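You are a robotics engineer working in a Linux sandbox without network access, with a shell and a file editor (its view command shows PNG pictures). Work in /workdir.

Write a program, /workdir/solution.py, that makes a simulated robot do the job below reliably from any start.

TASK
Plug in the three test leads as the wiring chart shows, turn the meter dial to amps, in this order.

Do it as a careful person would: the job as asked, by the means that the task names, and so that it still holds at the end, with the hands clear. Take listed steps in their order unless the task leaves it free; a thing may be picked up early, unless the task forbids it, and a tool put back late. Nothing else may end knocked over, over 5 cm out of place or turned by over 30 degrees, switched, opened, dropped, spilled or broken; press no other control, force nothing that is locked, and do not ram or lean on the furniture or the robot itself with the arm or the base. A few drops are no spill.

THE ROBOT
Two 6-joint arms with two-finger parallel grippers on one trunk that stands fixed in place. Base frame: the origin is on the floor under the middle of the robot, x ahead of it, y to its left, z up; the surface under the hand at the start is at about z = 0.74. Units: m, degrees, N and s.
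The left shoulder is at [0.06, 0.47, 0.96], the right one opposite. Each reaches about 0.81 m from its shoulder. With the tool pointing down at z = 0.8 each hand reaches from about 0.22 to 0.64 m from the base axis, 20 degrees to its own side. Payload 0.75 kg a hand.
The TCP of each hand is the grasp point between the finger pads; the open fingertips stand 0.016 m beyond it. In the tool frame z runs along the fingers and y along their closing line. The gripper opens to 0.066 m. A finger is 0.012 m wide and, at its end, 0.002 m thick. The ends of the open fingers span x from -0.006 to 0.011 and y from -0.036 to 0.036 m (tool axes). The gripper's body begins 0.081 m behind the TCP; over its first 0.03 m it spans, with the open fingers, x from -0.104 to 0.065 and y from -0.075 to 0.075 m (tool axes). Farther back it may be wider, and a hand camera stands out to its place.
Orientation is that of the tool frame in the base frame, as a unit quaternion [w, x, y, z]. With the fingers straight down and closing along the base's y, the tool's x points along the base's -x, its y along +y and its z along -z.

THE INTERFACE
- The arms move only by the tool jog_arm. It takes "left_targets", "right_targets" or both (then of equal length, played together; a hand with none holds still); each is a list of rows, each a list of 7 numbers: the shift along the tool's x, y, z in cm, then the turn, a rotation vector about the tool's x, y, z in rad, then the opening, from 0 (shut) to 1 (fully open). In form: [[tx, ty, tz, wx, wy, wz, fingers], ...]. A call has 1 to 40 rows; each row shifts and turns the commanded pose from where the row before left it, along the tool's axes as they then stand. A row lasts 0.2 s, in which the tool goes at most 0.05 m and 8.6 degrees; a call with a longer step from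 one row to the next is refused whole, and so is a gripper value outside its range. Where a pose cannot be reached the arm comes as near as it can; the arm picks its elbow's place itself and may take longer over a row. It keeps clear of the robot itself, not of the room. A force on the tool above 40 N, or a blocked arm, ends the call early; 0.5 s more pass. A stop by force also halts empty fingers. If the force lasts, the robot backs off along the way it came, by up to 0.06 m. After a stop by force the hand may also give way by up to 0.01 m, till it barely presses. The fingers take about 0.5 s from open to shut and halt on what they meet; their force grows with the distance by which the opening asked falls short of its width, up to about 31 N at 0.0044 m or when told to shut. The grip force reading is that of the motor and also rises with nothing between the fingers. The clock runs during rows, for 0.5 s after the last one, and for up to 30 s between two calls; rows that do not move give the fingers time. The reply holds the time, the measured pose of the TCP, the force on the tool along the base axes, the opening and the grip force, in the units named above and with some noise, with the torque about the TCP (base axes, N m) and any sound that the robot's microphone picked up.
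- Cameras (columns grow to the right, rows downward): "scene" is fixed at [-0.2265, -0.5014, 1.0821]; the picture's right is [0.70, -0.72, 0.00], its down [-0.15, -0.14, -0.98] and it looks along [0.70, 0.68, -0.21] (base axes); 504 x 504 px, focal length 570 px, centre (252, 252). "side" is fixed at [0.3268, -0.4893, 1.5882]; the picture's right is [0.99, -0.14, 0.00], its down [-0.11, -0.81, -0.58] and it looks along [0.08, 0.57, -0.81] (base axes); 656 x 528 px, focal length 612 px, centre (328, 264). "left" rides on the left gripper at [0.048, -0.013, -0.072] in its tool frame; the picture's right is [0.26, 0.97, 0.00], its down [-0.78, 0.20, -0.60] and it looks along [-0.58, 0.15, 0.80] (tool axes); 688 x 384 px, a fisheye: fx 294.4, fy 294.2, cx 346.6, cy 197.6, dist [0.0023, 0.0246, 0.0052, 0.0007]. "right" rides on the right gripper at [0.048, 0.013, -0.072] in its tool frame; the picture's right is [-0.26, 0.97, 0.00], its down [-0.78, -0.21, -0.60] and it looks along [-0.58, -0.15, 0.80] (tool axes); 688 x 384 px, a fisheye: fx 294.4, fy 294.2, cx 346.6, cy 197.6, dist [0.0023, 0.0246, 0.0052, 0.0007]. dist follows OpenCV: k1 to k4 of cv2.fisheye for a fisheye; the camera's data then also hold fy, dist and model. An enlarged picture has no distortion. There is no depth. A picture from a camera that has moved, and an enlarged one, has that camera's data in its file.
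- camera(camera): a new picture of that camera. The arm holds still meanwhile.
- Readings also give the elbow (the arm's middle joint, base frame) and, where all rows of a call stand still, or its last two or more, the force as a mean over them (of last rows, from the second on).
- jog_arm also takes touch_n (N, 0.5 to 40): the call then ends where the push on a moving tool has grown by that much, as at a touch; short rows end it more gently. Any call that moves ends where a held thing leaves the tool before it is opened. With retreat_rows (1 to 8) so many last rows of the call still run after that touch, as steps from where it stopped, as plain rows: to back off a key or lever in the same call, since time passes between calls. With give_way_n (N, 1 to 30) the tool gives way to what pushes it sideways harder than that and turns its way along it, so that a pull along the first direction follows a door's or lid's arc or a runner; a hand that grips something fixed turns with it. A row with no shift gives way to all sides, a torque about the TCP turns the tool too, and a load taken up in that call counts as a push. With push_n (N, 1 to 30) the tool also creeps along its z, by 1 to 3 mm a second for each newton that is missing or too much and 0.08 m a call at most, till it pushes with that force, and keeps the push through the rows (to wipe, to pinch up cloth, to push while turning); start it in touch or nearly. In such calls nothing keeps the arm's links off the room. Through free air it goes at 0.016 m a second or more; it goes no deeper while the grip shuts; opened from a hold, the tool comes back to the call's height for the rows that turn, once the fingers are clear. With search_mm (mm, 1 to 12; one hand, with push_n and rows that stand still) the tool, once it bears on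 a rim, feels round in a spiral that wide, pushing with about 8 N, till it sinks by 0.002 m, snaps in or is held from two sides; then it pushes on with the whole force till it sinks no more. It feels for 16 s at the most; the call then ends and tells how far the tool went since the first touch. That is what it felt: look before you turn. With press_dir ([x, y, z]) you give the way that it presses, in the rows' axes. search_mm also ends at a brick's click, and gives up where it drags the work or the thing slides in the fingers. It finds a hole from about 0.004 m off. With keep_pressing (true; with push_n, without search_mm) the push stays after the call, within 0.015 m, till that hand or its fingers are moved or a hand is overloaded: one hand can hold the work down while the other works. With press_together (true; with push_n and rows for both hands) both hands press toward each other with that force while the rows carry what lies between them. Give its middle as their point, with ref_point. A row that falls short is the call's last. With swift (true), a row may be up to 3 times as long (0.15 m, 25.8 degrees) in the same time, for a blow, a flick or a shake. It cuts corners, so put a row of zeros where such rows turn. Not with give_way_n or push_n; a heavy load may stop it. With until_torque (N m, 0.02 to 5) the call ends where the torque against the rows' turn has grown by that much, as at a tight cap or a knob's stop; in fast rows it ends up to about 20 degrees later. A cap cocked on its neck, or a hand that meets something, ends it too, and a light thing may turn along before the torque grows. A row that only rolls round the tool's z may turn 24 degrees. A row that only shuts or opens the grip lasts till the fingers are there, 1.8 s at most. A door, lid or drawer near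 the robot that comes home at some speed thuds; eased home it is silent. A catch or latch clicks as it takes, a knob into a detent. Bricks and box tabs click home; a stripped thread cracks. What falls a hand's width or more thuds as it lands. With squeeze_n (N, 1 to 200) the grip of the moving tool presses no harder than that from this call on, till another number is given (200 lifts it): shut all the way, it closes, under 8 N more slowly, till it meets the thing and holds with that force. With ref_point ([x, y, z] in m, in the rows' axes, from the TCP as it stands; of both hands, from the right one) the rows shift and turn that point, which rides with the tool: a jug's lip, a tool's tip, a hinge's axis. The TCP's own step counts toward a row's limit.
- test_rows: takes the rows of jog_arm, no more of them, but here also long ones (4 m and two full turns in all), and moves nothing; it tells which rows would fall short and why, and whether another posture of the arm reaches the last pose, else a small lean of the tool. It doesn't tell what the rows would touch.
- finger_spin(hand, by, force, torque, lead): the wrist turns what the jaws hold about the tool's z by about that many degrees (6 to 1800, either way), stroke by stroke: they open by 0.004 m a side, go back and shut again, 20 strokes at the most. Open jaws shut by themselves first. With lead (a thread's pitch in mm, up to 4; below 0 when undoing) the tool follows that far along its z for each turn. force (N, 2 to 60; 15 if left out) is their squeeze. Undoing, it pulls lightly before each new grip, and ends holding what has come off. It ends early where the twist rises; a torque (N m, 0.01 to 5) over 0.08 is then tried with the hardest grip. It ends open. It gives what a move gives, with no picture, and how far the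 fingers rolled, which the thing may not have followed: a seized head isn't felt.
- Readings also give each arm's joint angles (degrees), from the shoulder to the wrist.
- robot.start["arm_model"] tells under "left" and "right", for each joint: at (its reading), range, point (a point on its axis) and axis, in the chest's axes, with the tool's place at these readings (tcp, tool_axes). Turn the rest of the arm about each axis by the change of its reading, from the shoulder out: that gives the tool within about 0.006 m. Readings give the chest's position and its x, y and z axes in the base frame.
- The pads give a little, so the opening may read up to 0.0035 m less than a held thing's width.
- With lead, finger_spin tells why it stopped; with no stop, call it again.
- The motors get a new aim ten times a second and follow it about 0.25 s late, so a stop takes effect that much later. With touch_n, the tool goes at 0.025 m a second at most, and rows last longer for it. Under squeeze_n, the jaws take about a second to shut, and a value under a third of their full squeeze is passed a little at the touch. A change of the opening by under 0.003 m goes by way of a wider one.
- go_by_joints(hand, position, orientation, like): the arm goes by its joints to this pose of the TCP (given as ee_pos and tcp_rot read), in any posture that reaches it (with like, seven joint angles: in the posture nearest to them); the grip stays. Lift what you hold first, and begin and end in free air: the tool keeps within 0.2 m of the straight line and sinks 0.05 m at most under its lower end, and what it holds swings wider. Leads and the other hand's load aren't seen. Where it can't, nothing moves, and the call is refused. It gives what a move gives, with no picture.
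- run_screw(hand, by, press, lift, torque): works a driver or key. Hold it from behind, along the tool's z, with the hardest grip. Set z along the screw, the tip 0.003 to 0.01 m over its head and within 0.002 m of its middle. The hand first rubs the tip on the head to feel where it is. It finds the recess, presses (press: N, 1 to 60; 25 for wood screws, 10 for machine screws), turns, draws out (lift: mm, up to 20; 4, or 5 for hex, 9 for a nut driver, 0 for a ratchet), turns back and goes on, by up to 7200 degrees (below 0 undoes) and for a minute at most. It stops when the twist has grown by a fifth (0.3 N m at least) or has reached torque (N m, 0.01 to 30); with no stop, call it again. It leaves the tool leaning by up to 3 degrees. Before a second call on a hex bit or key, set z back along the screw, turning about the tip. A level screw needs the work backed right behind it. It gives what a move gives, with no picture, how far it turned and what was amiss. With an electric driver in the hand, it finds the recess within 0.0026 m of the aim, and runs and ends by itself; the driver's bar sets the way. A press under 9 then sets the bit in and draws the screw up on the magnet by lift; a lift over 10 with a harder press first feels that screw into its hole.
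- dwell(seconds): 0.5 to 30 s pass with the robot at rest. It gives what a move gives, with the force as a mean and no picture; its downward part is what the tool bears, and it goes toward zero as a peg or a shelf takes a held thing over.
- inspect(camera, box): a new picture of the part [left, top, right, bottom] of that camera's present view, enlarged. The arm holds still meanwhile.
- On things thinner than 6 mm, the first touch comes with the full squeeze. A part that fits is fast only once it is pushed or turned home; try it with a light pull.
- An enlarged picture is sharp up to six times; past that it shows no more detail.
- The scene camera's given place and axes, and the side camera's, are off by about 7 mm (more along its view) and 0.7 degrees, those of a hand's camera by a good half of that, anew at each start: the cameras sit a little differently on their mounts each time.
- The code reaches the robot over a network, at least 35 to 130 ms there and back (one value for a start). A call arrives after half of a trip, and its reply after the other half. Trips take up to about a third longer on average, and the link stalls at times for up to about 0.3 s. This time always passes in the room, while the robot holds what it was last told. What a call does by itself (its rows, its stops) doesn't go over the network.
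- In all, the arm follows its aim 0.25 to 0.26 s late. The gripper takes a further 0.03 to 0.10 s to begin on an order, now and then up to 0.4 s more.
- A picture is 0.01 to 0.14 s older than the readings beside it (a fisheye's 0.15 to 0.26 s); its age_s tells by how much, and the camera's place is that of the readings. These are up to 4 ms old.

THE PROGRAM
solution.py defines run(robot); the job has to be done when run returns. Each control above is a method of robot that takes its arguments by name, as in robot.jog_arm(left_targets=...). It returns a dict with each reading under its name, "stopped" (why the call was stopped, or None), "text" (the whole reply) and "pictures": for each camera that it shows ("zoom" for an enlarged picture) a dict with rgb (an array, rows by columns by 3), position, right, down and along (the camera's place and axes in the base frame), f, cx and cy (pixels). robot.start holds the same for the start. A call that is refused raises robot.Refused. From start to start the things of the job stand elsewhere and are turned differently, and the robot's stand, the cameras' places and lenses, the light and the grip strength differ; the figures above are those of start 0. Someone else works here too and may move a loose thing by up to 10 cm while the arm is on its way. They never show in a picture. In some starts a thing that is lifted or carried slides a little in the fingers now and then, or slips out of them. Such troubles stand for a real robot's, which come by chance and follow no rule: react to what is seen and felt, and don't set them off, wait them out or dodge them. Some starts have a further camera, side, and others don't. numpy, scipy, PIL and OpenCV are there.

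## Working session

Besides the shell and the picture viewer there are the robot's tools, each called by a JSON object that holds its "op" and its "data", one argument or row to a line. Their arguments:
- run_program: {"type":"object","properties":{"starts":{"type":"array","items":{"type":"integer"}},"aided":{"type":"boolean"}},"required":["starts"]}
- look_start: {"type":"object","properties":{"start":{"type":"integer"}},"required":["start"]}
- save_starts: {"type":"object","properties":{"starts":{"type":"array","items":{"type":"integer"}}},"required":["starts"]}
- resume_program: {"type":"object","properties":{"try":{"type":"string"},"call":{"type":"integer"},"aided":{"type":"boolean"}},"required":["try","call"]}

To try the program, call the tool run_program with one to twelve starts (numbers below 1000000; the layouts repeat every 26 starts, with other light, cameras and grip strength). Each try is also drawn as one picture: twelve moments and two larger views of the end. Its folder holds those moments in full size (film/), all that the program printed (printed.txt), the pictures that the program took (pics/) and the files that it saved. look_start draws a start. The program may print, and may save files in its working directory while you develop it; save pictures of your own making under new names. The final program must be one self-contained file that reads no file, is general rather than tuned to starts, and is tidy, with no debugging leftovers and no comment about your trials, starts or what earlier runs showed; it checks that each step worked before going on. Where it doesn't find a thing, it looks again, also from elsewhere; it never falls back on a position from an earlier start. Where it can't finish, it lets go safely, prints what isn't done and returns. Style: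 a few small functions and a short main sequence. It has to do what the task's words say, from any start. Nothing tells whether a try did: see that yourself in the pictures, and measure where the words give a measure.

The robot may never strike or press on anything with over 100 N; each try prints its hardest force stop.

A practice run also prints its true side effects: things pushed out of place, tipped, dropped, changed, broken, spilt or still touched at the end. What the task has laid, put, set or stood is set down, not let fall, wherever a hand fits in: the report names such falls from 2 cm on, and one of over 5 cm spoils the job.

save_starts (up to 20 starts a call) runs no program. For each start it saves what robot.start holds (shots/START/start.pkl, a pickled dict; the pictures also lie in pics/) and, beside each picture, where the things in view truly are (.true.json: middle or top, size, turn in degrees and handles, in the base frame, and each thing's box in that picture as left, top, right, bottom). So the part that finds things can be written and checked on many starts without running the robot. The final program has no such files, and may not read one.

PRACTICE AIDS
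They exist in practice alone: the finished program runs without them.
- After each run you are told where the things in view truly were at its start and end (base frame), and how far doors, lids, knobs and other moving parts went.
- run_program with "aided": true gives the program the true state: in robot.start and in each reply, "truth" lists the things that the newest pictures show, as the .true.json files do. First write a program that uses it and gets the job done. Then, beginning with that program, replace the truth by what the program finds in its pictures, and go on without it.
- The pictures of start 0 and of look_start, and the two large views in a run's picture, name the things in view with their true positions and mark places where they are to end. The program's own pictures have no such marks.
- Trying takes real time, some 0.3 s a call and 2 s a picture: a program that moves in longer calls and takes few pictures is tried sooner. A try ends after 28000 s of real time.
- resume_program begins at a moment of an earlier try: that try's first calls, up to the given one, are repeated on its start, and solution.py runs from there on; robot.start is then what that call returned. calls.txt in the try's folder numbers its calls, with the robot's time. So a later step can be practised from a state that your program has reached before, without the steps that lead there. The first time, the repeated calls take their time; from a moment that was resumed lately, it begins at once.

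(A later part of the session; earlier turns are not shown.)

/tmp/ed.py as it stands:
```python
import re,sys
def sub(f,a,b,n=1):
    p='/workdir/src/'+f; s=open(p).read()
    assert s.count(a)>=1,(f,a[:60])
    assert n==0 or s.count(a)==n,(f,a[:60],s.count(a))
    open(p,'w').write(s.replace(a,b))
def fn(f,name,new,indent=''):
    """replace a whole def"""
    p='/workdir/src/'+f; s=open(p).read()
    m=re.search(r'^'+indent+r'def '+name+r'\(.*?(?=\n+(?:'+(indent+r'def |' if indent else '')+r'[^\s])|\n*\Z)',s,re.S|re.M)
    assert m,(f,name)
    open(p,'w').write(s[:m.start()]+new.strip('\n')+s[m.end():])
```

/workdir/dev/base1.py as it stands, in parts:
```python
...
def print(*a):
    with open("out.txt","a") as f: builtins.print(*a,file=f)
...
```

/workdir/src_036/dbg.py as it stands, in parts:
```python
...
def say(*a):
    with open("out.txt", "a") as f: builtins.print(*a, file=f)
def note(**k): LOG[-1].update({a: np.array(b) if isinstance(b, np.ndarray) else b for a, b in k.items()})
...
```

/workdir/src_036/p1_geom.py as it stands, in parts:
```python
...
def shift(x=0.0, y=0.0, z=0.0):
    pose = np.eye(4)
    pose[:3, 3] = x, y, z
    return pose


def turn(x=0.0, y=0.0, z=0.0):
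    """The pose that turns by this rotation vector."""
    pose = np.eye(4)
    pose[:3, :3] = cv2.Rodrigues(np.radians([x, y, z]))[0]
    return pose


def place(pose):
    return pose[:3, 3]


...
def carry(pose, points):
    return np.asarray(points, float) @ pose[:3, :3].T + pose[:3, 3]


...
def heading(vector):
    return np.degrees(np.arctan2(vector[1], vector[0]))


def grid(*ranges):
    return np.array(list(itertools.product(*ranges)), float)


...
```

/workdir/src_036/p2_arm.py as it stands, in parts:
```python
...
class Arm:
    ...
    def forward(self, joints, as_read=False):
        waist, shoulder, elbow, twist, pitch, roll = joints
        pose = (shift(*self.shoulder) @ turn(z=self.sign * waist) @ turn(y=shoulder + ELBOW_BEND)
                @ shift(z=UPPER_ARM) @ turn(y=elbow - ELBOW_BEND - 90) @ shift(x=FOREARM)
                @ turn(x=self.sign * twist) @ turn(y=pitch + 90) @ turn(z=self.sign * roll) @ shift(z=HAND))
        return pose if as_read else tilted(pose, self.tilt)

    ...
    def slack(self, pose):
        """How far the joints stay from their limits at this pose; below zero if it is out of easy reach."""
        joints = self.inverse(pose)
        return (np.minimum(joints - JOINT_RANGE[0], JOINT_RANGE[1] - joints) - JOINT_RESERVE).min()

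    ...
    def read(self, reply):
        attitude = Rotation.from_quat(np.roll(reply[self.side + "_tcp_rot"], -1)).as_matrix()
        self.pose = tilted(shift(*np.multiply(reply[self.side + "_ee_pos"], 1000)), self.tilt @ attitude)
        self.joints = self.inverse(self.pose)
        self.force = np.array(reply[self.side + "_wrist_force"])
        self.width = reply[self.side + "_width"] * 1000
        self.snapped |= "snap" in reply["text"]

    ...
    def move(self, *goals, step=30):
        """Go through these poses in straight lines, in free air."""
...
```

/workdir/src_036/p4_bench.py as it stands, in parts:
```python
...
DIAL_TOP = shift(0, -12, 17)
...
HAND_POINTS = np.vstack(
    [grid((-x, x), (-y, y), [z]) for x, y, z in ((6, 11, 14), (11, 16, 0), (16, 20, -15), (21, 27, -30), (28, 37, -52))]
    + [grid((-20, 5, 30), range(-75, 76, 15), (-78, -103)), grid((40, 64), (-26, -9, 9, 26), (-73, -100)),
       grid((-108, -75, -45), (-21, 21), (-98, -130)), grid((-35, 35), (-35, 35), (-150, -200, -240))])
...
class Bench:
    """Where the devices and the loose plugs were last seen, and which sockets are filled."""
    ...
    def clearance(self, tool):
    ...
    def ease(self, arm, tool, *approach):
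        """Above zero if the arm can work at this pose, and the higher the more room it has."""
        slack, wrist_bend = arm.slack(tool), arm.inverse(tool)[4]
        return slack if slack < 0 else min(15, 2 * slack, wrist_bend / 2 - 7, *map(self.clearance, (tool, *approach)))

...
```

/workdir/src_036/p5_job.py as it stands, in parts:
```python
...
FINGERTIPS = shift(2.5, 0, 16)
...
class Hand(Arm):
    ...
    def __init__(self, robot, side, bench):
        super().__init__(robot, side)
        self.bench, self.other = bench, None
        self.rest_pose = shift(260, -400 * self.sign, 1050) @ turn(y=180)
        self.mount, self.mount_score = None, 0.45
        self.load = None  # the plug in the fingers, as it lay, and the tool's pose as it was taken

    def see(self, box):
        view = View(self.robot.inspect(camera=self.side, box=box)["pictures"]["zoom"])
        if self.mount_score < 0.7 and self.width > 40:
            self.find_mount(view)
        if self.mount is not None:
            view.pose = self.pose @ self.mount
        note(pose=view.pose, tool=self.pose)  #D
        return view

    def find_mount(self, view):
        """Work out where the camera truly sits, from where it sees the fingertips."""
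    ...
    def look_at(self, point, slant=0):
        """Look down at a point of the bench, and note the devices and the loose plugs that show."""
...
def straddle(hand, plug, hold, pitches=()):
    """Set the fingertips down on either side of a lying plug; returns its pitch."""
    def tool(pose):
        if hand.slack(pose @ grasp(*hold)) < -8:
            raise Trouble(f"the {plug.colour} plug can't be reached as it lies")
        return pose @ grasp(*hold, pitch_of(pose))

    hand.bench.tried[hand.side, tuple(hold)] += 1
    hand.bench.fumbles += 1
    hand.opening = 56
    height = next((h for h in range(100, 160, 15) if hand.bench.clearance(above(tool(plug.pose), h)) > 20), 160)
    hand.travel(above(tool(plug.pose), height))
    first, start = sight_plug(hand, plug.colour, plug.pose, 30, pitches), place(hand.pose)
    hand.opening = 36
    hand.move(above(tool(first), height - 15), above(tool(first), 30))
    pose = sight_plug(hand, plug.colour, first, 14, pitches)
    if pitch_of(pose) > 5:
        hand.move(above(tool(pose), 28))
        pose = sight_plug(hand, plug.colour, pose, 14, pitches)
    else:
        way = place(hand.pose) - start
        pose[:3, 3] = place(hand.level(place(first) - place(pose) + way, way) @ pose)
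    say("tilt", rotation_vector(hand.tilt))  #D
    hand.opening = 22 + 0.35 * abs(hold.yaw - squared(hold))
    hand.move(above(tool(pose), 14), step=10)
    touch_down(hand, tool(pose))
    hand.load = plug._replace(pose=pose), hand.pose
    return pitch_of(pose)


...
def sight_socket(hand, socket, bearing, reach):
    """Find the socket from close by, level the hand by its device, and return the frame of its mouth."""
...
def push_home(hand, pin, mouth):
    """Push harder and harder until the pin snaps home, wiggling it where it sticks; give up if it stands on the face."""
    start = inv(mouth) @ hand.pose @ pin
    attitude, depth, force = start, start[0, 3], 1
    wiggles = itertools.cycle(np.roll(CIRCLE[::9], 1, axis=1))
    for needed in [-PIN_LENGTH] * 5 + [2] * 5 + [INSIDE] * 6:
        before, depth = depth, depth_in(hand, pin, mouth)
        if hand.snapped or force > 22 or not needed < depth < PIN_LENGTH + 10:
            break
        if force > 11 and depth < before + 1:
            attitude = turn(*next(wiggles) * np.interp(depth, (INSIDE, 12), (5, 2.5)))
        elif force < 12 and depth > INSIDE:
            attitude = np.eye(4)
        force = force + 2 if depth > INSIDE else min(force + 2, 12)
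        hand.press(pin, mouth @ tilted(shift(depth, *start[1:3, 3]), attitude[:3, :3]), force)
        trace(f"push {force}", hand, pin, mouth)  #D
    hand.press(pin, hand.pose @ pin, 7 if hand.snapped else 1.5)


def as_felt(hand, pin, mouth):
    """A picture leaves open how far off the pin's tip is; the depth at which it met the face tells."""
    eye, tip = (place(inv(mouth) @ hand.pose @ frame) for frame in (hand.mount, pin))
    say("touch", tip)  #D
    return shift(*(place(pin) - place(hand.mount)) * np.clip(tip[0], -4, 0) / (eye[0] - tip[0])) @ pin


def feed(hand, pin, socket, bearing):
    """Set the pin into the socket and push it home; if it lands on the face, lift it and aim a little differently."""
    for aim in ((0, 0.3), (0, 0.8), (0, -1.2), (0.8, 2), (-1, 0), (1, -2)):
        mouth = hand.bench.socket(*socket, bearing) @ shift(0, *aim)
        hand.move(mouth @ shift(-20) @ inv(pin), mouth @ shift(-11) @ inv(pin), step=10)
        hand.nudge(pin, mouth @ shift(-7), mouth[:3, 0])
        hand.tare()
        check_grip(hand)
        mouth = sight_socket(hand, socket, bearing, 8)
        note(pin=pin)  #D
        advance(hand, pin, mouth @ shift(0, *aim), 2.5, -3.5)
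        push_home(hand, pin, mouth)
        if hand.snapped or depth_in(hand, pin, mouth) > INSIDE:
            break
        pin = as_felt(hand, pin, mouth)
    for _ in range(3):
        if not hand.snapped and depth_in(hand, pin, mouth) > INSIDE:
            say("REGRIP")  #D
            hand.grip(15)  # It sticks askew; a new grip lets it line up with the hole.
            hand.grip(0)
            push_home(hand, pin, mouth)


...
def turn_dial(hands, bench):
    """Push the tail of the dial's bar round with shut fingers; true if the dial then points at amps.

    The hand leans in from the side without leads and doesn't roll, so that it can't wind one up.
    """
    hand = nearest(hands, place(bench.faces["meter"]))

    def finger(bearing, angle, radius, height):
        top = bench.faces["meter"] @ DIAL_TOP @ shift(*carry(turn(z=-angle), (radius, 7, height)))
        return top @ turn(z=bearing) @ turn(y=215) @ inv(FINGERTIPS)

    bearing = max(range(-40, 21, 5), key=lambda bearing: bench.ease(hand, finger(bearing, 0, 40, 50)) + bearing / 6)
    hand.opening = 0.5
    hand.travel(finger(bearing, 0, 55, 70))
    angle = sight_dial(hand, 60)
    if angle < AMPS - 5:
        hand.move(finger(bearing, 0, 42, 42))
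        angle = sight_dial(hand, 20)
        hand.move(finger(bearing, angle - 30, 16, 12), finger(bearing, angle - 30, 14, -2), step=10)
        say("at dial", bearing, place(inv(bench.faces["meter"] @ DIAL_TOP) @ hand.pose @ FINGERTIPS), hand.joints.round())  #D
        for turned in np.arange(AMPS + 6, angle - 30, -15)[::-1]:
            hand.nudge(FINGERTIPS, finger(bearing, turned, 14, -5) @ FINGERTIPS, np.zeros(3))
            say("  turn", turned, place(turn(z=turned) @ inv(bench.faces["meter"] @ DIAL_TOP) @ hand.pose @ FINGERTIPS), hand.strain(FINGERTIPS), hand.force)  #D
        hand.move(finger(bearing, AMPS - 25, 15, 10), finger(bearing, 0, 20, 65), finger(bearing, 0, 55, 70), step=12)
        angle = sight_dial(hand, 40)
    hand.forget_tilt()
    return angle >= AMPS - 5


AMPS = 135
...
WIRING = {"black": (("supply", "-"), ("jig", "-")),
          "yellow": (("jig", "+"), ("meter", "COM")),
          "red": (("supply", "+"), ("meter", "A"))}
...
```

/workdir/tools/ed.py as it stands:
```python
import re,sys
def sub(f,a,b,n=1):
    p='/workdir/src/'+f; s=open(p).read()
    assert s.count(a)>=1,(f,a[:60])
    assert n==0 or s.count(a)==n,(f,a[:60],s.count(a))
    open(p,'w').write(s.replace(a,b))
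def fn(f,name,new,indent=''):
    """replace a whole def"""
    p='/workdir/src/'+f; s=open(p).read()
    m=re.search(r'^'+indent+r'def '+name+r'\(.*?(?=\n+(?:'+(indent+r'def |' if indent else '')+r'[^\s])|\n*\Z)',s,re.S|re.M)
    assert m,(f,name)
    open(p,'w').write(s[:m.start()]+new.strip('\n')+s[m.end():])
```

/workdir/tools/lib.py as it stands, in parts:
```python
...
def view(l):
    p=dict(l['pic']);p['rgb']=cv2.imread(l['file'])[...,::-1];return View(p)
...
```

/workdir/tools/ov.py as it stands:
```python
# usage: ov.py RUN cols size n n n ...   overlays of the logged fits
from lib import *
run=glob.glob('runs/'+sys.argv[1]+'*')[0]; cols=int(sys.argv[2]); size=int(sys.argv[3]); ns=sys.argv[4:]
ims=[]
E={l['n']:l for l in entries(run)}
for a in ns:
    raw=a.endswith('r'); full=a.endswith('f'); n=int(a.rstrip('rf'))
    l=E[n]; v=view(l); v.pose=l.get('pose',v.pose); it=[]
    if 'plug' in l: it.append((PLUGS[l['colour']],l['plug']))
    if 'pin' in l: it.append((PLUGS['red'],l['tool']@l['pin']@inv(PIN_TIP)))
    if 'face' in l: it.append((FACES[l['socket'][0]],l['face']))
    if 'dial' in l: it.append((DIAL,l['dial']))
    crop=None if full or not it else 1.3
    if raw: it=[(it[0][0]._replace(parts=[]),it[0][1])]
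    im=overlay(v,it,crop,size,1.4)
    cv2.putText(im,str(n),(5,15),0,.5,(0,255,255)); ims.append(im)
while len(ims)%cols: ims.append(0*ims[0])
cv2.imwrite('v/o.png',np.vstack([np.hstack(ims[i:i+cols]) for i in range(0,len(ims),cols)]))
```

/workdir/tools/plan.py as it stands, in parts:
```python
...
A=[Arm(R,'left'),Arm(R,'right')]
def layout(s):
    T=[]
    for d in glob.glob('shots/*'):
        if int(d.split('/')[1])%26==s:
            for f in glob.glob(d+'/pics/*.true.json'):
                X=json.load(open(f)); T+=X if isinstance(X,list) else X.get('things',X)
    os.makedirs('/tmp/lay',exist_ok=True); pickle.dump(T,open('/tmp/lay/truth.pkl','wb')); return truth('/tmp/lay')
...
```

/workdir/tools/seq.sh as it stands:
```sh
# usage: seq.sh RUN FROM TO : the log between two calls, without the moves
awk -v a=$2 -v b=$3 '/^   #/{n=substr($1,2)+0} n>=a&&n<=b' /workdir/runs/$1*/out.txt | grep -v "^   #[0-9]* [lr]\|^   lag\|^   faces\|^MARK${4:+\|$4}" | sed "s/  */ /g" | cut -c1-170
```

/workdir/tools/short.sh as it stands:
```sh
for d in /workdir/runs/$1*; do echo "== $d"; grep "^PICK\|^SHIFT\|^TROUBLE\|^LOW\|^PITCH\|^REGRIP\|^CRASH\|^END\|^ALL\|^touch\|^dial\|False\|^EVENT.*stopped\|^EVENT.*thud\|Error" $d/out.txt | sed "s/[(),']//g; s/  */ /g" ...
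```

```bash
cd /workdir && sh tools/seq.sh 036_start79 76 135 "push 11\|push 9\|push 5" | cut -c1-100; python3 tools/ov.py 036_start79 3 500 70 73f 76f 91f 146f 198f
```

```text
 #76 pic
socket 0.64 moved [ 0.9 -0.5 1.1] tilt [ 3.3 -0.7 -0. ]
 step [-5.7 -0.5 -0.6] [0 0 0] s [0 1 1] F [ 2 -3 -3]
 step [-3.3 -0.6 0.3] [0 0 0] s [0 1 0] F [ 3 -3 -3]
 step [-1.5 1.1 0.3] [0 0 0] s [ 1 -1 -1] F [ 2 -4 -3]
 step [ 0.6 0.8 -0.3] [0 0 0] s [ 1 -1 0] F [ 6 -8 -3]
 step [ 0.8 -0.1 -2.1] [0 0 0] s [ 3 -1 2] F [ 8 -11 -4]
 step [ 1.1 -0.4 -2.3] [-1 0 1] s [ 6 -1 4] F [ 12 -13 -4]
 push 3 [ 0.8 -0.4 -1.9] [-1 0 1] s [3 1 1] F [ 8 -3 -5]
 push 7 [ 0.8 -0.3 -2.1] [-1 0 1] s [5 2 2] F [10 -7 -4]
touch [ 0.2 -0.5 -2. ]
 #91 pic
socket 0.65 moved [ 0.5 -0.6 -0. ] tilt [ 3.4 -0.7 -0. ]
 step [-5.3 -0.8 0.1] [0 0 0] s [0 1 0] F [ 5 -8 -3]
 step [-2.3 -0.3 -0. ] [0 0 0] s [-1 0 0] F [ 4 -9 -3]
 step [-0.2 -0.4 -0.1] [0 0 0] s [0 1 0] F [ 6 -9 -3]
 step [-0. -0.8 -0.6] [0 0 0] s [2 1 1] F [10 -9 -5]
 step [ 0. -0.8 -0.7] [0 0 0] s [4 2 2] F [ 13 -11 -5]
 push 3 [ 0.2 -1.2 -0.2] [0 0 0] s [2 1 1] F [12 -9 -7]
 push 7 [ 0.2 -1.5 -1.2] [0 0 0] s [5 3 3] F [ 12 -10 -2]
touch [ 0. -1.9 -1.7]
 #105 pic
socket 0.64 moved [0.2 0.7 0.3] tilt [ 3.4 -0.8 -0. ]
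 step [-5.3 -0.3 -0.4] [0 0 0] s [1 0 0] F [ 4 -5 -4]
 step [-2.7 1.1 -0.3] [0 0 0] s [ 1 -1 1] F [ 4 -8 -3]
 step [-0.4 0.4 0.1] [0 0 0] s [ 1 -1 1] F [ 4 -7 -4]
 step [-0. -0.8 -0.4] [0 0 0] s [3 0 1] F [ 8 -7 -4]
 step [ 0.2 -1. -0.6] [0 0 0] s [6 1 2] F [ 9 -6 -3]
 push 3 [-0.4 -0.5 -2.6] [0 0 0] s [3 0 2] F [ 6 -8 -2]
 push 7 [-0.2 -0.4 -2.4] [-1 0 0] s [5 2 3] F [ 8 -7 -1]
touch [-0.1 -0.7 -2.8]
 #119 pic
socket 0.63 moved [-0.5 -0.2 -0.2] tilt [ 3.4 -0.9 -0. ]
 step [-3.3 -0.3 0.2] [0 0 0] s [-1 0 0] F [ 5 -8 -4]
 step [-0.8 -0.6 0.9] [0 0 0] s [-1 1 -1] F [ 4 -6 -3]
 step [ 0.2 -1.1 -0.2] [0 0 0] s [ 0 2 -1] F [ 7 -8 -5]
 step [ 0.5 -1.4 -1.2] [0 0 0] s [3 3 0] F [10 -8 -3]
 push 3 [ 0.6 -0.8 0.6] [0 0 0] s [2 1 1] F [ 11 -12 -3]
 push 7 [ 0.9 -1.6 0.3] [0 0 0] s [5 3 3] F [ 14 -10 -4]
touch [ 0.4 -3.3 -0.8]
 #132 pic
socket 0.64 moved [-0.2 -0.4 0.3] tilt [ 3.4 -0.9 -0. ]
 step [-4.4 -1.7 0.8] [0 0 0] s [ 0 2 -1] F [ 4 -9 -3]
 step [-1.3 -0.2 1.3] [0 0 0] s [-1 0 -1] F [ 3 -6 -4]
 step [0.4 0.1 0.7] [0 0 0] s [ 0 0 -2] F [ 5 -5 -4]
```

View /workdir/v/o.png

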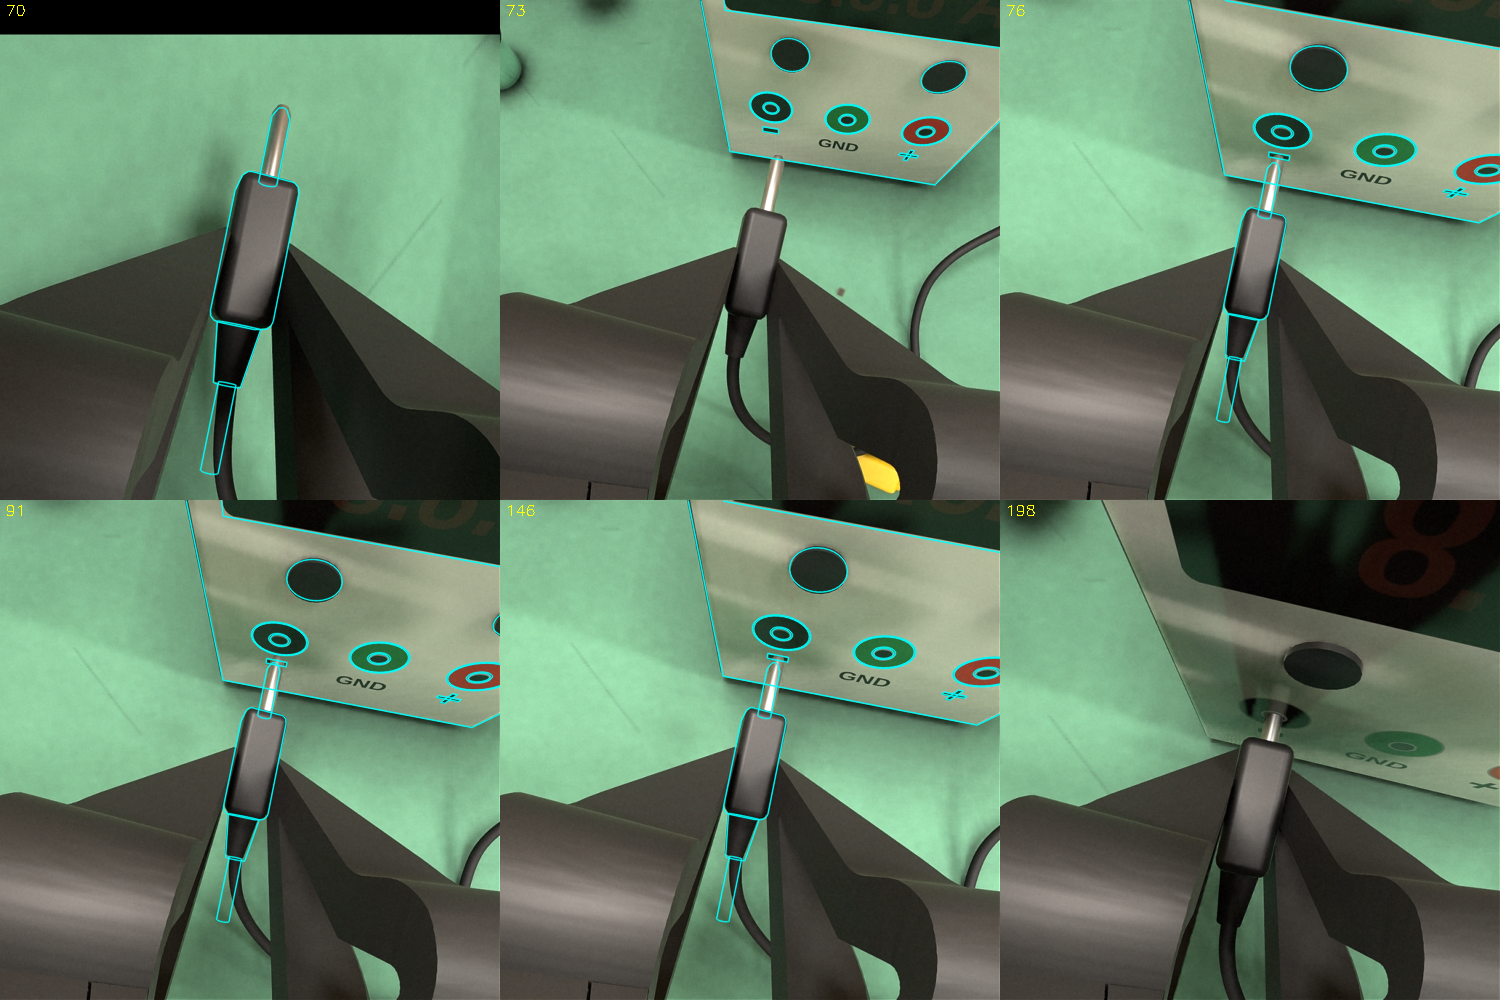

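```bash
cd /workdir && cat > /tmp/e5.py <<'E'
from ed import *
f='p5_job.py'
sub(f,"7 if hand.snapped else 1.5)","7 if hand.snapped else 4)")
sub(f,"pin = as_felt(hand, pin, mouth)","pin = as_felt(hand, pin, sight_socket(hand, socket, bearing, 8))")
sub(f,"np.clip(tip[0], -4, 0)","np.interp(tip[0], (-4, 2, 3.5), (-4, 2, 0))")
sub(f,'''    say("touch", tip)  #D
''','''    say("touch", tip, "on face", tip + (eye - tip) * tip[0] / (tip[0] - eye[0]))  #D
    note(pin=pin)  #D
''')
sub(f,"self.mount, self.mount_score = None, 0.45","self.mount, self.mount_score = None, 0.42")
sub(f,'''        if self.mount_score < 0.7 and self.width > 40:
            self.find_mount(view)
        if self.mount is not None:
            view.pose = self.pose @ self.mount
''','''        if self.mount is None:
            self.mount = inv(self.forward(self.joints, as_read=True)) @ view.pose
        if self.mount_score < 0.7 and self.width > 30:
            self.find_mount(view)
        view.pose = self.pose @ self.mount
''')
E
cd /tmp && python3 e5.py; cd /workdir; grep MARK runs/036_start79/out.txt | head -5; sh tools/resume.sh 036_start79 71;  python3 tools/ov.py 036_start95 4 400 8f 88f 90f 92f
```

```text
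MARK 5 t 12.2
MARK 27 t 59.2
MARK 52 t 89.0
MARK 71 t 121.6
MARK 209 t 267.2
```

View /workdir/v/o.png

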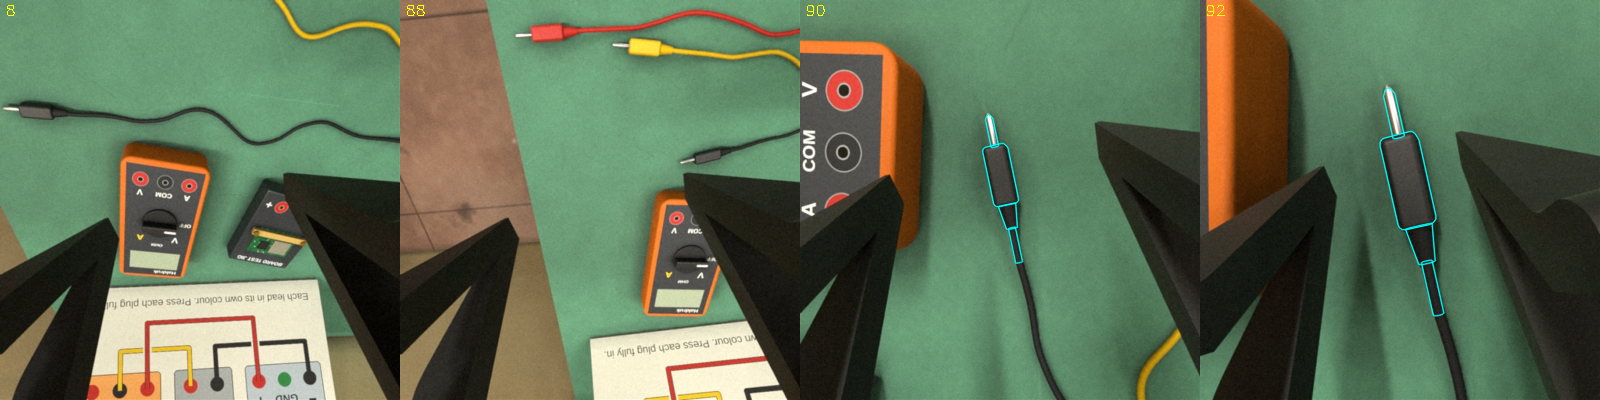

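```bash
cd /workdir && cat > /tmp/e6.py <<'E'
from ed import *
f='p5_job.py'
sub(f,"self.width > 30:","self.width > 40:")
sub(f,'''    hand.opening = 56
''','''    for x, y in grid((330, 400), (0, -150 * hand.sign)):
        if hand.mount_score < 0.57:  # The fingertips show best against the bare mat.
            hand.look_at(np.array([x, y]))
    hand.opening = 56
''')
E
cd /tmp && python3 e6.py; cd /workdir; sh tools/resume.sh 036_start79 71; sh tools/seq.sh 036_start79 515 528 | cut -c1-200; grep "#52[3-6] " runs/036_start79/out.txt; sh tools/seq.sh 036_start86 328 346
```

```text
EVENT #515 ['heard: snap']
 push 9 [14.2 0.4 0.2] [0 0 0] s [11 6 2] F [ 9 -6 0]
RESULT ('meter', 'A') True
 #517 pic
socket 0.57 moved [-0.4 0.6 -0.3] tilt [-3.6 -0.7 0. ]
pin at [15.6 0. 0.5] [-0.6 -0. 0.5]
 #522 pic
dial 0.67 moved [-22.4 6. 15.9] [-3.2 2.7 1.2] angle 2.9999999999999987
 #524 pic
dial 0.61 moved [ 0.3 -3.3 0.8] [-0.2 1.1 0.4] angle 5.752351818182416e-15
at dial 10 [13.2 -4.6 4.1] [23. 65. 38. 41. 78. 88.]
EVENT #526 stopped in row 1 (right hand): the force on the tool passed its limit at 40 N (the readings are from after the stop); the commanded pose is now the measured on
TROUBLE #526 the right arm stopped early
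   #523 r4 t=746.0 rt=914 p=[ 572.9 -149.4  854.6] q=[20 62 36 39 84 91] F=[-24.3  -8.9   0.5] w=0.0
   #524 pic
   #525 r8 t=749.8 rt=917 p=[ 564.2 -122.6  815.7] q=[23 65 38 40 78 88] F=[-2.7 -1.9  3.5] w=0.0
   #526 r1 t=750.9 rt=919 p=[ 572.4 -120.6  810.2] q=[22 66 37 41 75 88] F=[ 9.9  4.1 -1.9] w=0.0
EVENT #526 stopped in row 1 (right hand): the force on the tool passed its limit at 40 N (the readings are from after the stop); the commanded pose is now the measured one ['heard: click']
TROUBLE #526 the right arm stopped early
 #328 pic
dial 0.71 moved [ 0.2 -8.1 -2.4] [0.7 1. 2.3] angle 2.9999999999999996
 #330 pic
dial 0.65 moved [-1.3 0.6 0.9] [0.1 0.4 0.1] angle 6.6390031051164905e-15
at dial 20 [ 8.4 14.3 0.7] [27. 58. 51. 39. 64. 89.]
 turn -24.0 [12.8 4.9 -5. ] [ 2.3 -0.4 -0. ] [-9. -5.8 2.2]
 turn -9.0 [13. 7.5 -5.3] [ 1.8 -1.4 0.3] [-8.5 -4.4 2.7]
 turn 6.0 [13.5 6.9 -6. ] [ 1.9 -1.9 1.3] [1.8 1.6 0.5]
 turn 21.0 [15.1 6.2 -5.8] [ 3.2 -1.3 2.1] [-9.8 -5.2 2.1]
EVENT #336 ['heard: click']
 turn 36.0 [15. 7.4 -5.3] [ 3.7 -0.3 2.3] [-14.9 -7.9 2.4]
 turn 51.0 [11.9 8. -2.1] [ 1.5 -0.6 -0.5] [-2.4 -3.5 3.3]
 turn 66.0 [13.1 7.9 -2.5] [ 0.5 0.1 -3. ] [-16.4 -9.4 4.6]
EVENT #339 ['heard: click']
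 turn 81.0 [17.4 5.9 -9. ] [ 3.9 -1. 1. ] [-7.1 -4.5 2.7]
 turn 96.0 [13.9 9.2 -7.6] [4.3 1.2 3.6] [-19.7 -11.2 3. ]
 turn 111.0 [15.6 8.3 -5.5] [6.3 1.5 4.1] [-13.2 -8. 3.2]
EVENT #342 ['heard: click']
 turn 126.0 [14.7 2.2 -2.9] [ 3.4 -2.4 2.1] [-16.7 -9.9 4.4]
 turn 141.0 [13.6 5.3 -2.6] [ 2.2 -2.7 -0.4] [-8.7 -6.1 6.3]
 #345 pic
dial 0.7 moved [ 0.4 -1.2 -0.6] [-0. -0.1 -0.1] angle 132.0
ALL DONE
END t 475.9 rt 704
```

{"op": "resume_program", "data": {
  "try": "036_start79",
  "call": 71
}}

```text
start 79: the program ran to its end; ended at 509 s after 269 calls; force stops 0; side effects: none; picture: runs/037_start79/film.png
truly, at the start (base frame, m): red test lead middle [0.248, 0.059, 0.743]; red banana plug middle [0.25, 0.321, 0.746], turned -85.0 degrees; red banana plug middle [0.246, -0.203, 0.746], turned -107.0 degrees; yellow test lead middle [0.341, -0.027, 0.743]; yellow banana plug middle [0.333, 0.169, 0.746], turned -70.0 degrees; yellow banana plug middle [0.349, -0.225, 0.746], turned -101.0 degrees; black test lead middle [0.396, 0.108, 0.743]; black banana plug middle [0.365, 0.323, 0.746], turned -68.0 degrees; black banana plug middle [0.429, -0.106, 0.746], turned -104.0 degrees; meter dial middle [0.556, -0.094, 0.782], turned to 0.0 degrees (shut 0.0, open 135.0); bench supply middle [0.543, 0.259, 0.81], turned -76.0 degrees; test jig middle [0.551, 0.047, 0.759], turned -96.0 degrees; teal microscope camera middle [0.303, 0.398, 0.759], turned -84.0 degrees; orange multimeter middle [0.568, -0.092, 0.758], turned -80.0 degrees; eyepiece middle [0.438, 0.422, 0.764], turned -90.0 degrees; rubber eye cup middle [0.372, 0.422, 0.747], turned -90.0 degrees
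truly, at the end (base frame, m): red test lead middle [0.427, 0.059, 0.784]; red banana plug middle [0.45, 0.205, 0.782], turned -61.0 degrees; red banana plug middle [0.499, -0.074, 0.789], turned 159.0 degrees; yellow test lead middle [0.524, -0.042, 0.891]; yellow banana plug middle [0.507, 0.031, 0.781], turned -6.0 degrees; yellow banana plug middle [0.503, -0.099, 0.789], turned -170.0 degrees; black test lead middle [0.438, 0.159, 0.779]; black banana plug middle [0.436, 0.263, 0.782], turned 104.0 degrees; black banana plug middle [0.511, 0.071, 0.781], turned -176.0 degrees; meter dial middle [0.558, -0.09, 0.782], turned to 135.0 degrees (shut 0.0, open 135.0); teal microscope camera middle [0.303, 0.398, 0.759], turned -84.0 degrees; red column knob middle [0.303, 0.467, 0.748], turned -90.0 degrees; rubber eye cup middle [0.372, 0.422, 0.747], turned -90.0 degrees; short spacer middle [0.303, 0.535, 0.751], turned -97.0 degrees; rubber eye cup middle [0.372, 0.492, 0.747], turned -90.0 degrees; eyepiece middle [0.438, 0.422, 0.764], turned -90.0 degrees
truly, parts that move: meter dial turns from 0 (shut) to 135 (open) degrees: 0 at the start, 0 to 135 on the way, 135 at the end
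Trying again: the right arm stopped early
All three leads are plugged in, and the dial points at amps.
```

```bash
cd /workdir && sh tools/seq.sh 037_start79 72 125 "push [357] " | cut -c1-100; sh tools/short.sh 037; grep -B8 "^TROUBLE" runs/037_start79/out.txt | cut -c1-250
```

```text
 #73 pic
socket 0.78 moved [-5. 6.4 -4.3] tilt [ 3.2 -1. 0. ]
 #76 pic
socket 0.64 moved [ 1. -0.9 1.3] tilt [ 3.4 -0.8 -0. ]
 step [-5.1 0.6 -0.8] [0 0 0] s [ 0 -1 1] F [ 4 -9 -4]
 step [-3.6 -0.2 -0.8] [0 0 0] s [1 0 1] F [ 5 -7 -1]
 step [-1.3 0.2 -0.5] [0 0 0] s [1 0 1] F [ 4 -5 -3]
 step [ 0.1 0. -0.4] [0 0 0] s [2 0 2] F [ 6 -11 -2]
 step [ 0.3 -0.3 -0.7] [0 0 0] s [4 0 2] F [ 10 -12 -3]
 push 9 [ 0.8 -1. -1.5] [-1 1 1] s [7 4 4] F [12 -7 -3]
 push 11 [ 0.8 -0.9 -1.3] [-1 1 1] s [8 4 4] F [14 -6 -3]
 #88 pic
socket 0.6 moved [ 0.1 -0.2 0.4] tilt [ 3.5 -1. -0. ]
touch [ 0.5 -1.1 -1.8] on face [ 0. -1. -0.9]
 #91 pic
socket 0.65 moved [ 0.7 0.4 -0.2] tilt [ 3.6 -0.8 -0. ]
 step [-5.2 -0. -0.1] [0 0 0] s [0 0 0] F [ 5 -7 -3]
 step [-1.8 -0.4 1.2] [0 0 0] s [-1 0 -1] F [ 4 -8 -2]
 step [-0.9 -0.6 0.8] [0 0 0] s [ 1 1 -2] F [ 7 -7 -3]
 step [-0.5 -1.9 -1. ] [0 0 0] s [ 3 3 -1] F [11 -8 -5]
 push 9 [-0.3 -2.4 -0.4] [0 1 0] s [7 3 3] F [13 -5 -2]
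 push 11 [-0.2 -2.5 -0.4] [0 1 0] s [8 4 4] F [14 -5 -4]
 #102 pic
socket 0.61 moved [-0.4 -0.3 0. ] tilt [ 3.5 -1. -0. ]
touch [ 0.2 -2.3 -0.4] on face [ 0. -2.3 -0. ]
 #105 pic
socket 0.63 moved [ 0.4 0.7 -0.4] tilt [ 3.5 -0.8 -0. ]
 step [-5.3 -0.6 0.2] [0 0 0] s [1 1 0] F [ 5 -8 -4]
 step [-2.4 -0.6 0.3] [0 0 0] s [0 1 0] F [ 5 -9 -3]
 step [-0.2 0.4 -0.4] [0 0 0] s [1 1 0] F [ 5 -7 -3]
 step [ 0.5 0.1 -0.9] [0 0 0] s [2 1 1] F [ 6 -8 -2]
 step [ 2.1 -0.1 -1.7] [0 0 0] s [3 1 3] F [ 7 -8 -1]
 step [ 3.7 -0.3 -1.7] [-1 0 1] s [5 1 4] F [ 7 -4 -1]
 push 9 [ 4.2 -0.2 -2.9] [-1 0 1] s [7 3 3] F [12 -8 -3]
 push 11 [ 5.5 -0.2 -2.6] [-1 0 2] s [7 4 3] F [11 -6 -3]
 push 12 [ 7. -0.1 -2.6] [-1 0 1] s [8 4 3] F [13 -9 -3]
 push 14 [ 8.2 -0.3 -2.7] [-1 0 1] s [9 5 4] F [16 -7 -3]
 push 16 [ 8.2 -0.3 -2.8] [-1 0 1] s [12 6 5] F [ 19 -10 -4]
 push 18 [ 9.1 -1.5 -3.8] [0 4 0] s [12 9 5] F [18 -3 -7]
 push 20 [ 9.2 -0.1 -4.3] [-1 1 4] s [15 8 7] F [ 23 -10 -3]
 push 22 [10.1 0.2 -3.3] [-2 -3 3] s [16 5 9] F [24 -2 -6]
 push 24 [11.1 -2.1 -4.3] [-1 0 -2] s [16 9 9] F [26 2 -7]
REGRIP
== /workdir/runs/037_start79
touch [ 0.5 -1.1 -1.8] on face [ 0. -1. -0.9]
touch [ 0.2 -2.3 -0.4] on face [ 0. -2.3 -0. ]
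REGRIP
PICK yellow 325 148 752|95 left for jig + [40. 0. 0.]
PICK yellow 345 -193 752|-140 right for meter COM [40. 0. 24.]
PICK red 245 311 743|90 left for supply + [40. 7. 24.]
PICK red 235 -173 745|-100 right for meter A [ 40. -7. -24.]
dial 0.66 moved [-22.3 6. 15.3] [-3.1 2.6 1.2] angle 2.9999999999999982
dial 0.62 moved [ 0.1 -2.7 0.6] [-0.3 1.2 0.4] angle 8.046693681445261e-15
TROUBLE #323 the right arm stopped early
dial 0.66 moved [-12.7 2.8 10.1] [-3.5 3.4 0.4] angle 135.0
ALL DONE
END t 508.3 rt 371
  turn 66.0 [13.8  6.3 -2.2] [-1.2  1.8 -1.3] [21.7  5.6  7.6]
   #321 r1 t=450.3 rt=328 p=[ 554.5 -118.8  803.7] q=[22 70 30 43 84 89] F=[15.3  4.3  5.3] w=0.0
EVENT #321  ['heard: click']
  turn 81.0 [16.5  5.8 -6.9] [1.5 1.3 0.6] [15.3  4.3  5.3]
   #322 r1 t=451.1 rt=329 p=[ 554.3 -118.6  803.7] q=[22 70 30 43 84 89] F=[ 1.4 -3.2  5.9] w=0.0
  turn 96.0 [14.6  9.7 -6.9] [2.  4.  2.5] [ 1.4 -3.2  5.9]
   #323 r1 t=451.9 rt=330 p=[ 554.2 -118.5  803.7] q=[22 70 30 43 84 90] F=[ 0.4 -3.4  6.3] w=0.0
EVENT #323  ['right hand out of reach, approached as far as the arm can: row 1 (row 1: joint 2 at its end (1 is at the shoulder); short by 0.007 m and 0.0 degrees)']
TROUBLE #323 the right arm stopped early
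```

```bash
cd /workdir && cat > tools/dialplan.py <<'E'
import sys; sys.argv=sys.argv[:1]+['-1']
src=open('tools/plan.py').read().split('for n in (map')[0]; exec(src)
for n in range(26):
    F,PL=layout(n); b=Bench(); b.faces=F
    if len(F)<3: continue
    b.filled={s for c in WIRING for s in WIRING[c]}
    def finger(bearing, angle, radius, height):
        top = b.faces["meter"] @ DIAL_TOP @ shift(*carry(turn(z=-angle), (radius, 7, height)))
        return top @ turn(z=bearing) @ turn(y=215) @ inv(FINGERTIPS)
    def gap(T):
        P=carry(inv(F['meter'])@T,HAND_POINTS);P=P[P[:,2]<130];return P[:,1].min()+68
    print(n,place(F['meter'])[:2],round(heading(F['meter'][:,0])),' '.join('%d:%d/%d'%(be,A[1].slack(finger(be,141,14,-5)),b.clearance(finger(be,0,40,50))) for be in range(-40,21,10)))
print([(be,round(gap(finger(be,90,14,-5)))) for be in range(-40,21,10)])
E
python3 tools/dialplan.py; grep -h "^at dial" runs/03[456]*/out.txt
```

```text
0 [591. -89.] -102 -40:-20/55 -30:4/58 -20:14/58 -10:12/60 0:9/61 10:4/61 20:-1/61
1 [568. -92.] -80 -40:11/55 -30:17/58 -20:14/58 -10:10/60 0:6/61 10:0/61 20:-28/61
2 [ 533. -107.] -91 -40:0/55 -30:6/58 -20:13/58 -10:20/60 0:17/61 10:14/61 20:9/61
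3 [ 572. -134.] -82 -40:9/55 -30:17/58 -20:17/58 -10:14/60 0:10/61 10:5/61 20:-2/61
4 [ 547. -158.] -112 -40:-2/55 -30:-8/58 -20:0/58 -10:7/60 0:15/61 10:21/61 20:18/61
6 [ 537. -219.] -96 -40:-3/55 -30:4/58 -20:12/58 -10:20/60 0:25/61 10:22/61 20:18/61
7 [ 578. -130.] -103 -40:-16/55 -30:4/58 -20:10/58 -10:18/60 0:15/61 10:12/61 20:7/61
8 [544. -70.] -101 -40:-12/55 -30:0/58 -20:9/58 -10:16/60 0:15/61 10:11/61 20:7/61
9 [ 547. -134.] -103 -40:-20/55 -30:0/58 -20:6/58 -10:14/60 0:20/61 10:17/61 20:14/61
11 [ 543. -228.] -98 -40:-3/55 -30:4/58 -20:12/58 -10:20/60 0:25/61 10:22/61 20:18/61
12 [ 580. -125.] -92 -40:5/55 -30:11/58 -20:18/58 -10:15/60 0:11/61 10:7/61 20:1/61
14 [552. -72.] -105 -40:-2/55 -30:-9/58 -20:8/58 -10:14/60 0:15/61 10:11/61 20:7/61
15 [ 534. -174.] -89 -40:0/55 -30:8/58 -20:16/58 -10:24/60 0:21/61 10:18/61 20:14/61
17 [ 589. -216.] -97 -40:2/55 -30:9/58 -20:17/58 -10:20/60 0:17/61 10:14/61 20:9/61
19 [518. -83.] -93 -40:-3/55 -30:3/58 -20:10/58 -10:18/60 0:18/61 10:15/61 20:11/61
20 [ 541. -213.] -88 -40:3/55 -30:11/58 -20:19/58 -10:25/60 0:22/61 10:19/61 20:15/61
22 [ 563. -242.] -103 -40:-4/55 -30:2/58 -20:10/58 -10:18/60 0:24/61 10:21/61 20:17/61
23 [ 533. -232.] -82 -40:8/55 -30:16/58 -20:24/58 -10:25/60 0:22/61 10:19/61 20:15/61
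24 [ 608. -137.] -83 -40:14/55 -30:15/58 -20:12/58 -10:8/60 0:2/61 10:-10/61 20:-28/61
25 [ 608. -254.] -87 -40:12/55 -30:21/58 -20:19/58 -10:16/60 0:12/61 10:7/61 20:1/61
[(-40, -86), (-30, -66), (-20, -58), (-10, -47), (0, -33), (10, -26), (20, -18)]
at dial 15 [10.1 12.7 -0.7] [ 25.  64.  40.  35.  66. 101.]
at dial 20 [ 4.4 13.1  1.8] [22. 59. 49. 37. 67. 89.]
at dial 20 [ 6.6 13.7 -0.6] [23. 51. 67. 39. 58. 86.]
at dial 20 [ 7.9 11.4 -3.6] [17. 52. 66. 42. 68. 67.]
at dial 10 [ 6.4 10.6 -4.4] [ 7. 63. 42. 39. 80. 78.]
at dial 20 [ 9.1 10.9 -1.8] [16. 53. 63. 37. 68. 73.]
at dial 5 [ 8.1 13.1 -3.1] [ 7. 59. 52. 35. 80. 71.]
at dial 20 [ 7.2 10.7 -0.2] [11. 54. 61. 39. 80. 62.]
at dial 20 [ 6.8 11.3 -0.3] [24. 60. 50. 38. 76. 83.]
at dial 20 [ 6.2 12.   2.7] [26. 58. 52. 35. 72. 85.]
at dial 20 [ 8.2 12.9 -1.8] [23. 51. 67. 39. 58. 86.]
at dial 10 [13.2 -4.6  4.1] [23. 65. 38. 41. 78. 88.]
at dial 5 [13.1  0.1 -1.5] [23. 64. 40. 41. 74. 92.]
at dial 5 [ 7.5 10.6 -1.9] [20. 63. 43. 39. 75. 84.]
at dial 20 [ 8.6 11.7 -3.2] [20. 45. 78. 44. 49. 86.]
at dial 20 [ 8.  14.4  2.6] [16. 59. 50. 33. 76. 75.]
at dial 20 [ 6.4 12.6 -4.4] [12. 48. 74. 42. 64. 69.]
at dial 20 [ 8.4 14.3  0.7] [27. 58. 51. 39. 64. 89.]
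at dial 20 [ 6.5 11.6 -1.8] [10. 48. 73. 45. 66. 68.]
at dial 15 [ 8.9 12.5 -3.1] [20. 64. 41. 39. 73. 88.]
at dial 20 [ 9.3 12.6 -1.6] [28. 57. 56. 37. 58. 97.]
at dial 20 [ 6.2 12.4 -1.2] [12. 65. 38. 38. 85. 74.]
at dial 20 [ 9.5 12.1 -3.1] [14. 58. 53. 39. 74. 75.]
```

```bash
cd /workdir && cat > /tmp/e7.py <<'E'
from ed import *
f='p5_job.py'
sub(f,"bearing = max(range(-40, 21, 5), key=lambda bearing: bench.ease(hand, finger(bearing, 0, 40, 50)) + bearing / 6)",
"bearing = max(range(-20, 21, 5), key=lambda bearing: min(hand.slack(finger(bearing, AMPS, 14, -5)), 16) + bearing / 5)")
sub(f,'''    if angle < AMPS - 5:
        hand.move(finger(bearing, 0, 42, 42))
''','''    for _ in range(2):
        if angle > AMPS - 2:
            break
        hand.move(finger(bearing, 0, 45, 45))
''')
sub(f,"np.arange(AMPS + 6,","np.arange(AMPS + 11,")
E
cd /tmp && python3 e7.py; cd /workdir; sh tools/seq.sh 036_start89 126 135; grep -n "^PICK\|^in hand\|^INSERT\|^touch\|^RESULT" runs/036_start96/out.txt runs/036_start86/out.txt | cut -d: -f3- | sed 's/  */ /g' | grep -B3 -A1 touch
```

```text
 #131 pic
mount left 0.67 [ 8.2 -7.4 -13. ]
LOOK left [306.3 182.1] {'supply': '(468 142 740|-80)'} ['red 0.27 (236 243 747|98)', 'yellow 0.23 (302 187 747|90)']
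PICK yellow (302 187 747|90) right for ('jig', '+') [ 40. 0. -12.]
 #134 pic
sight yellow 0.73 (305 187 748|85) [-0.2 -3.6 1.2] [ 0. 0.1 -5.1]
TROUBLE #134 the yellow plug can't be reached as it lies
PICK yellow (271 125 744|122) right for ('jig', '+') [ 40. 0. -12.]
in hand [ 0.2 -0. -0. ] pitch -0.1 tip [ 0.4 0.1 -0.4]
INSERT ('jig', '+') right bearing [ 10. -70.] [ 53. 52. 69. -61. 46. 95.]
touch [ 0.2 0.2 -2.6]
touch [ 1.4 -0.4 -3.9]
touch [ 1.6 0.4 -3.9]
touch [-0.5 -0.3 -0.3]
touch [ 0.2 -1.4 -1.7]
RESULT ('jig', '+') True
--
PICK yellow (443 333 745|72) left for ('jig', '+') [40. 0. 0.]
in hand [-1.7 0.3 -0. ] pitch 2.0 tip [ 0.7 0.3 -3.4]
INSERT ('jig', '+') left bearing [ 8. -70.] [ 55. 47. 77. -62. 43. 97.]
touch [-1.2 -0.1 -2.6]
touch [0.1 3.2 0.4]
touch [ 0.7 -1.9 -1.1]
touch [-0.2 -1.5 5. ]
RESULT ('jig', '+') True
```

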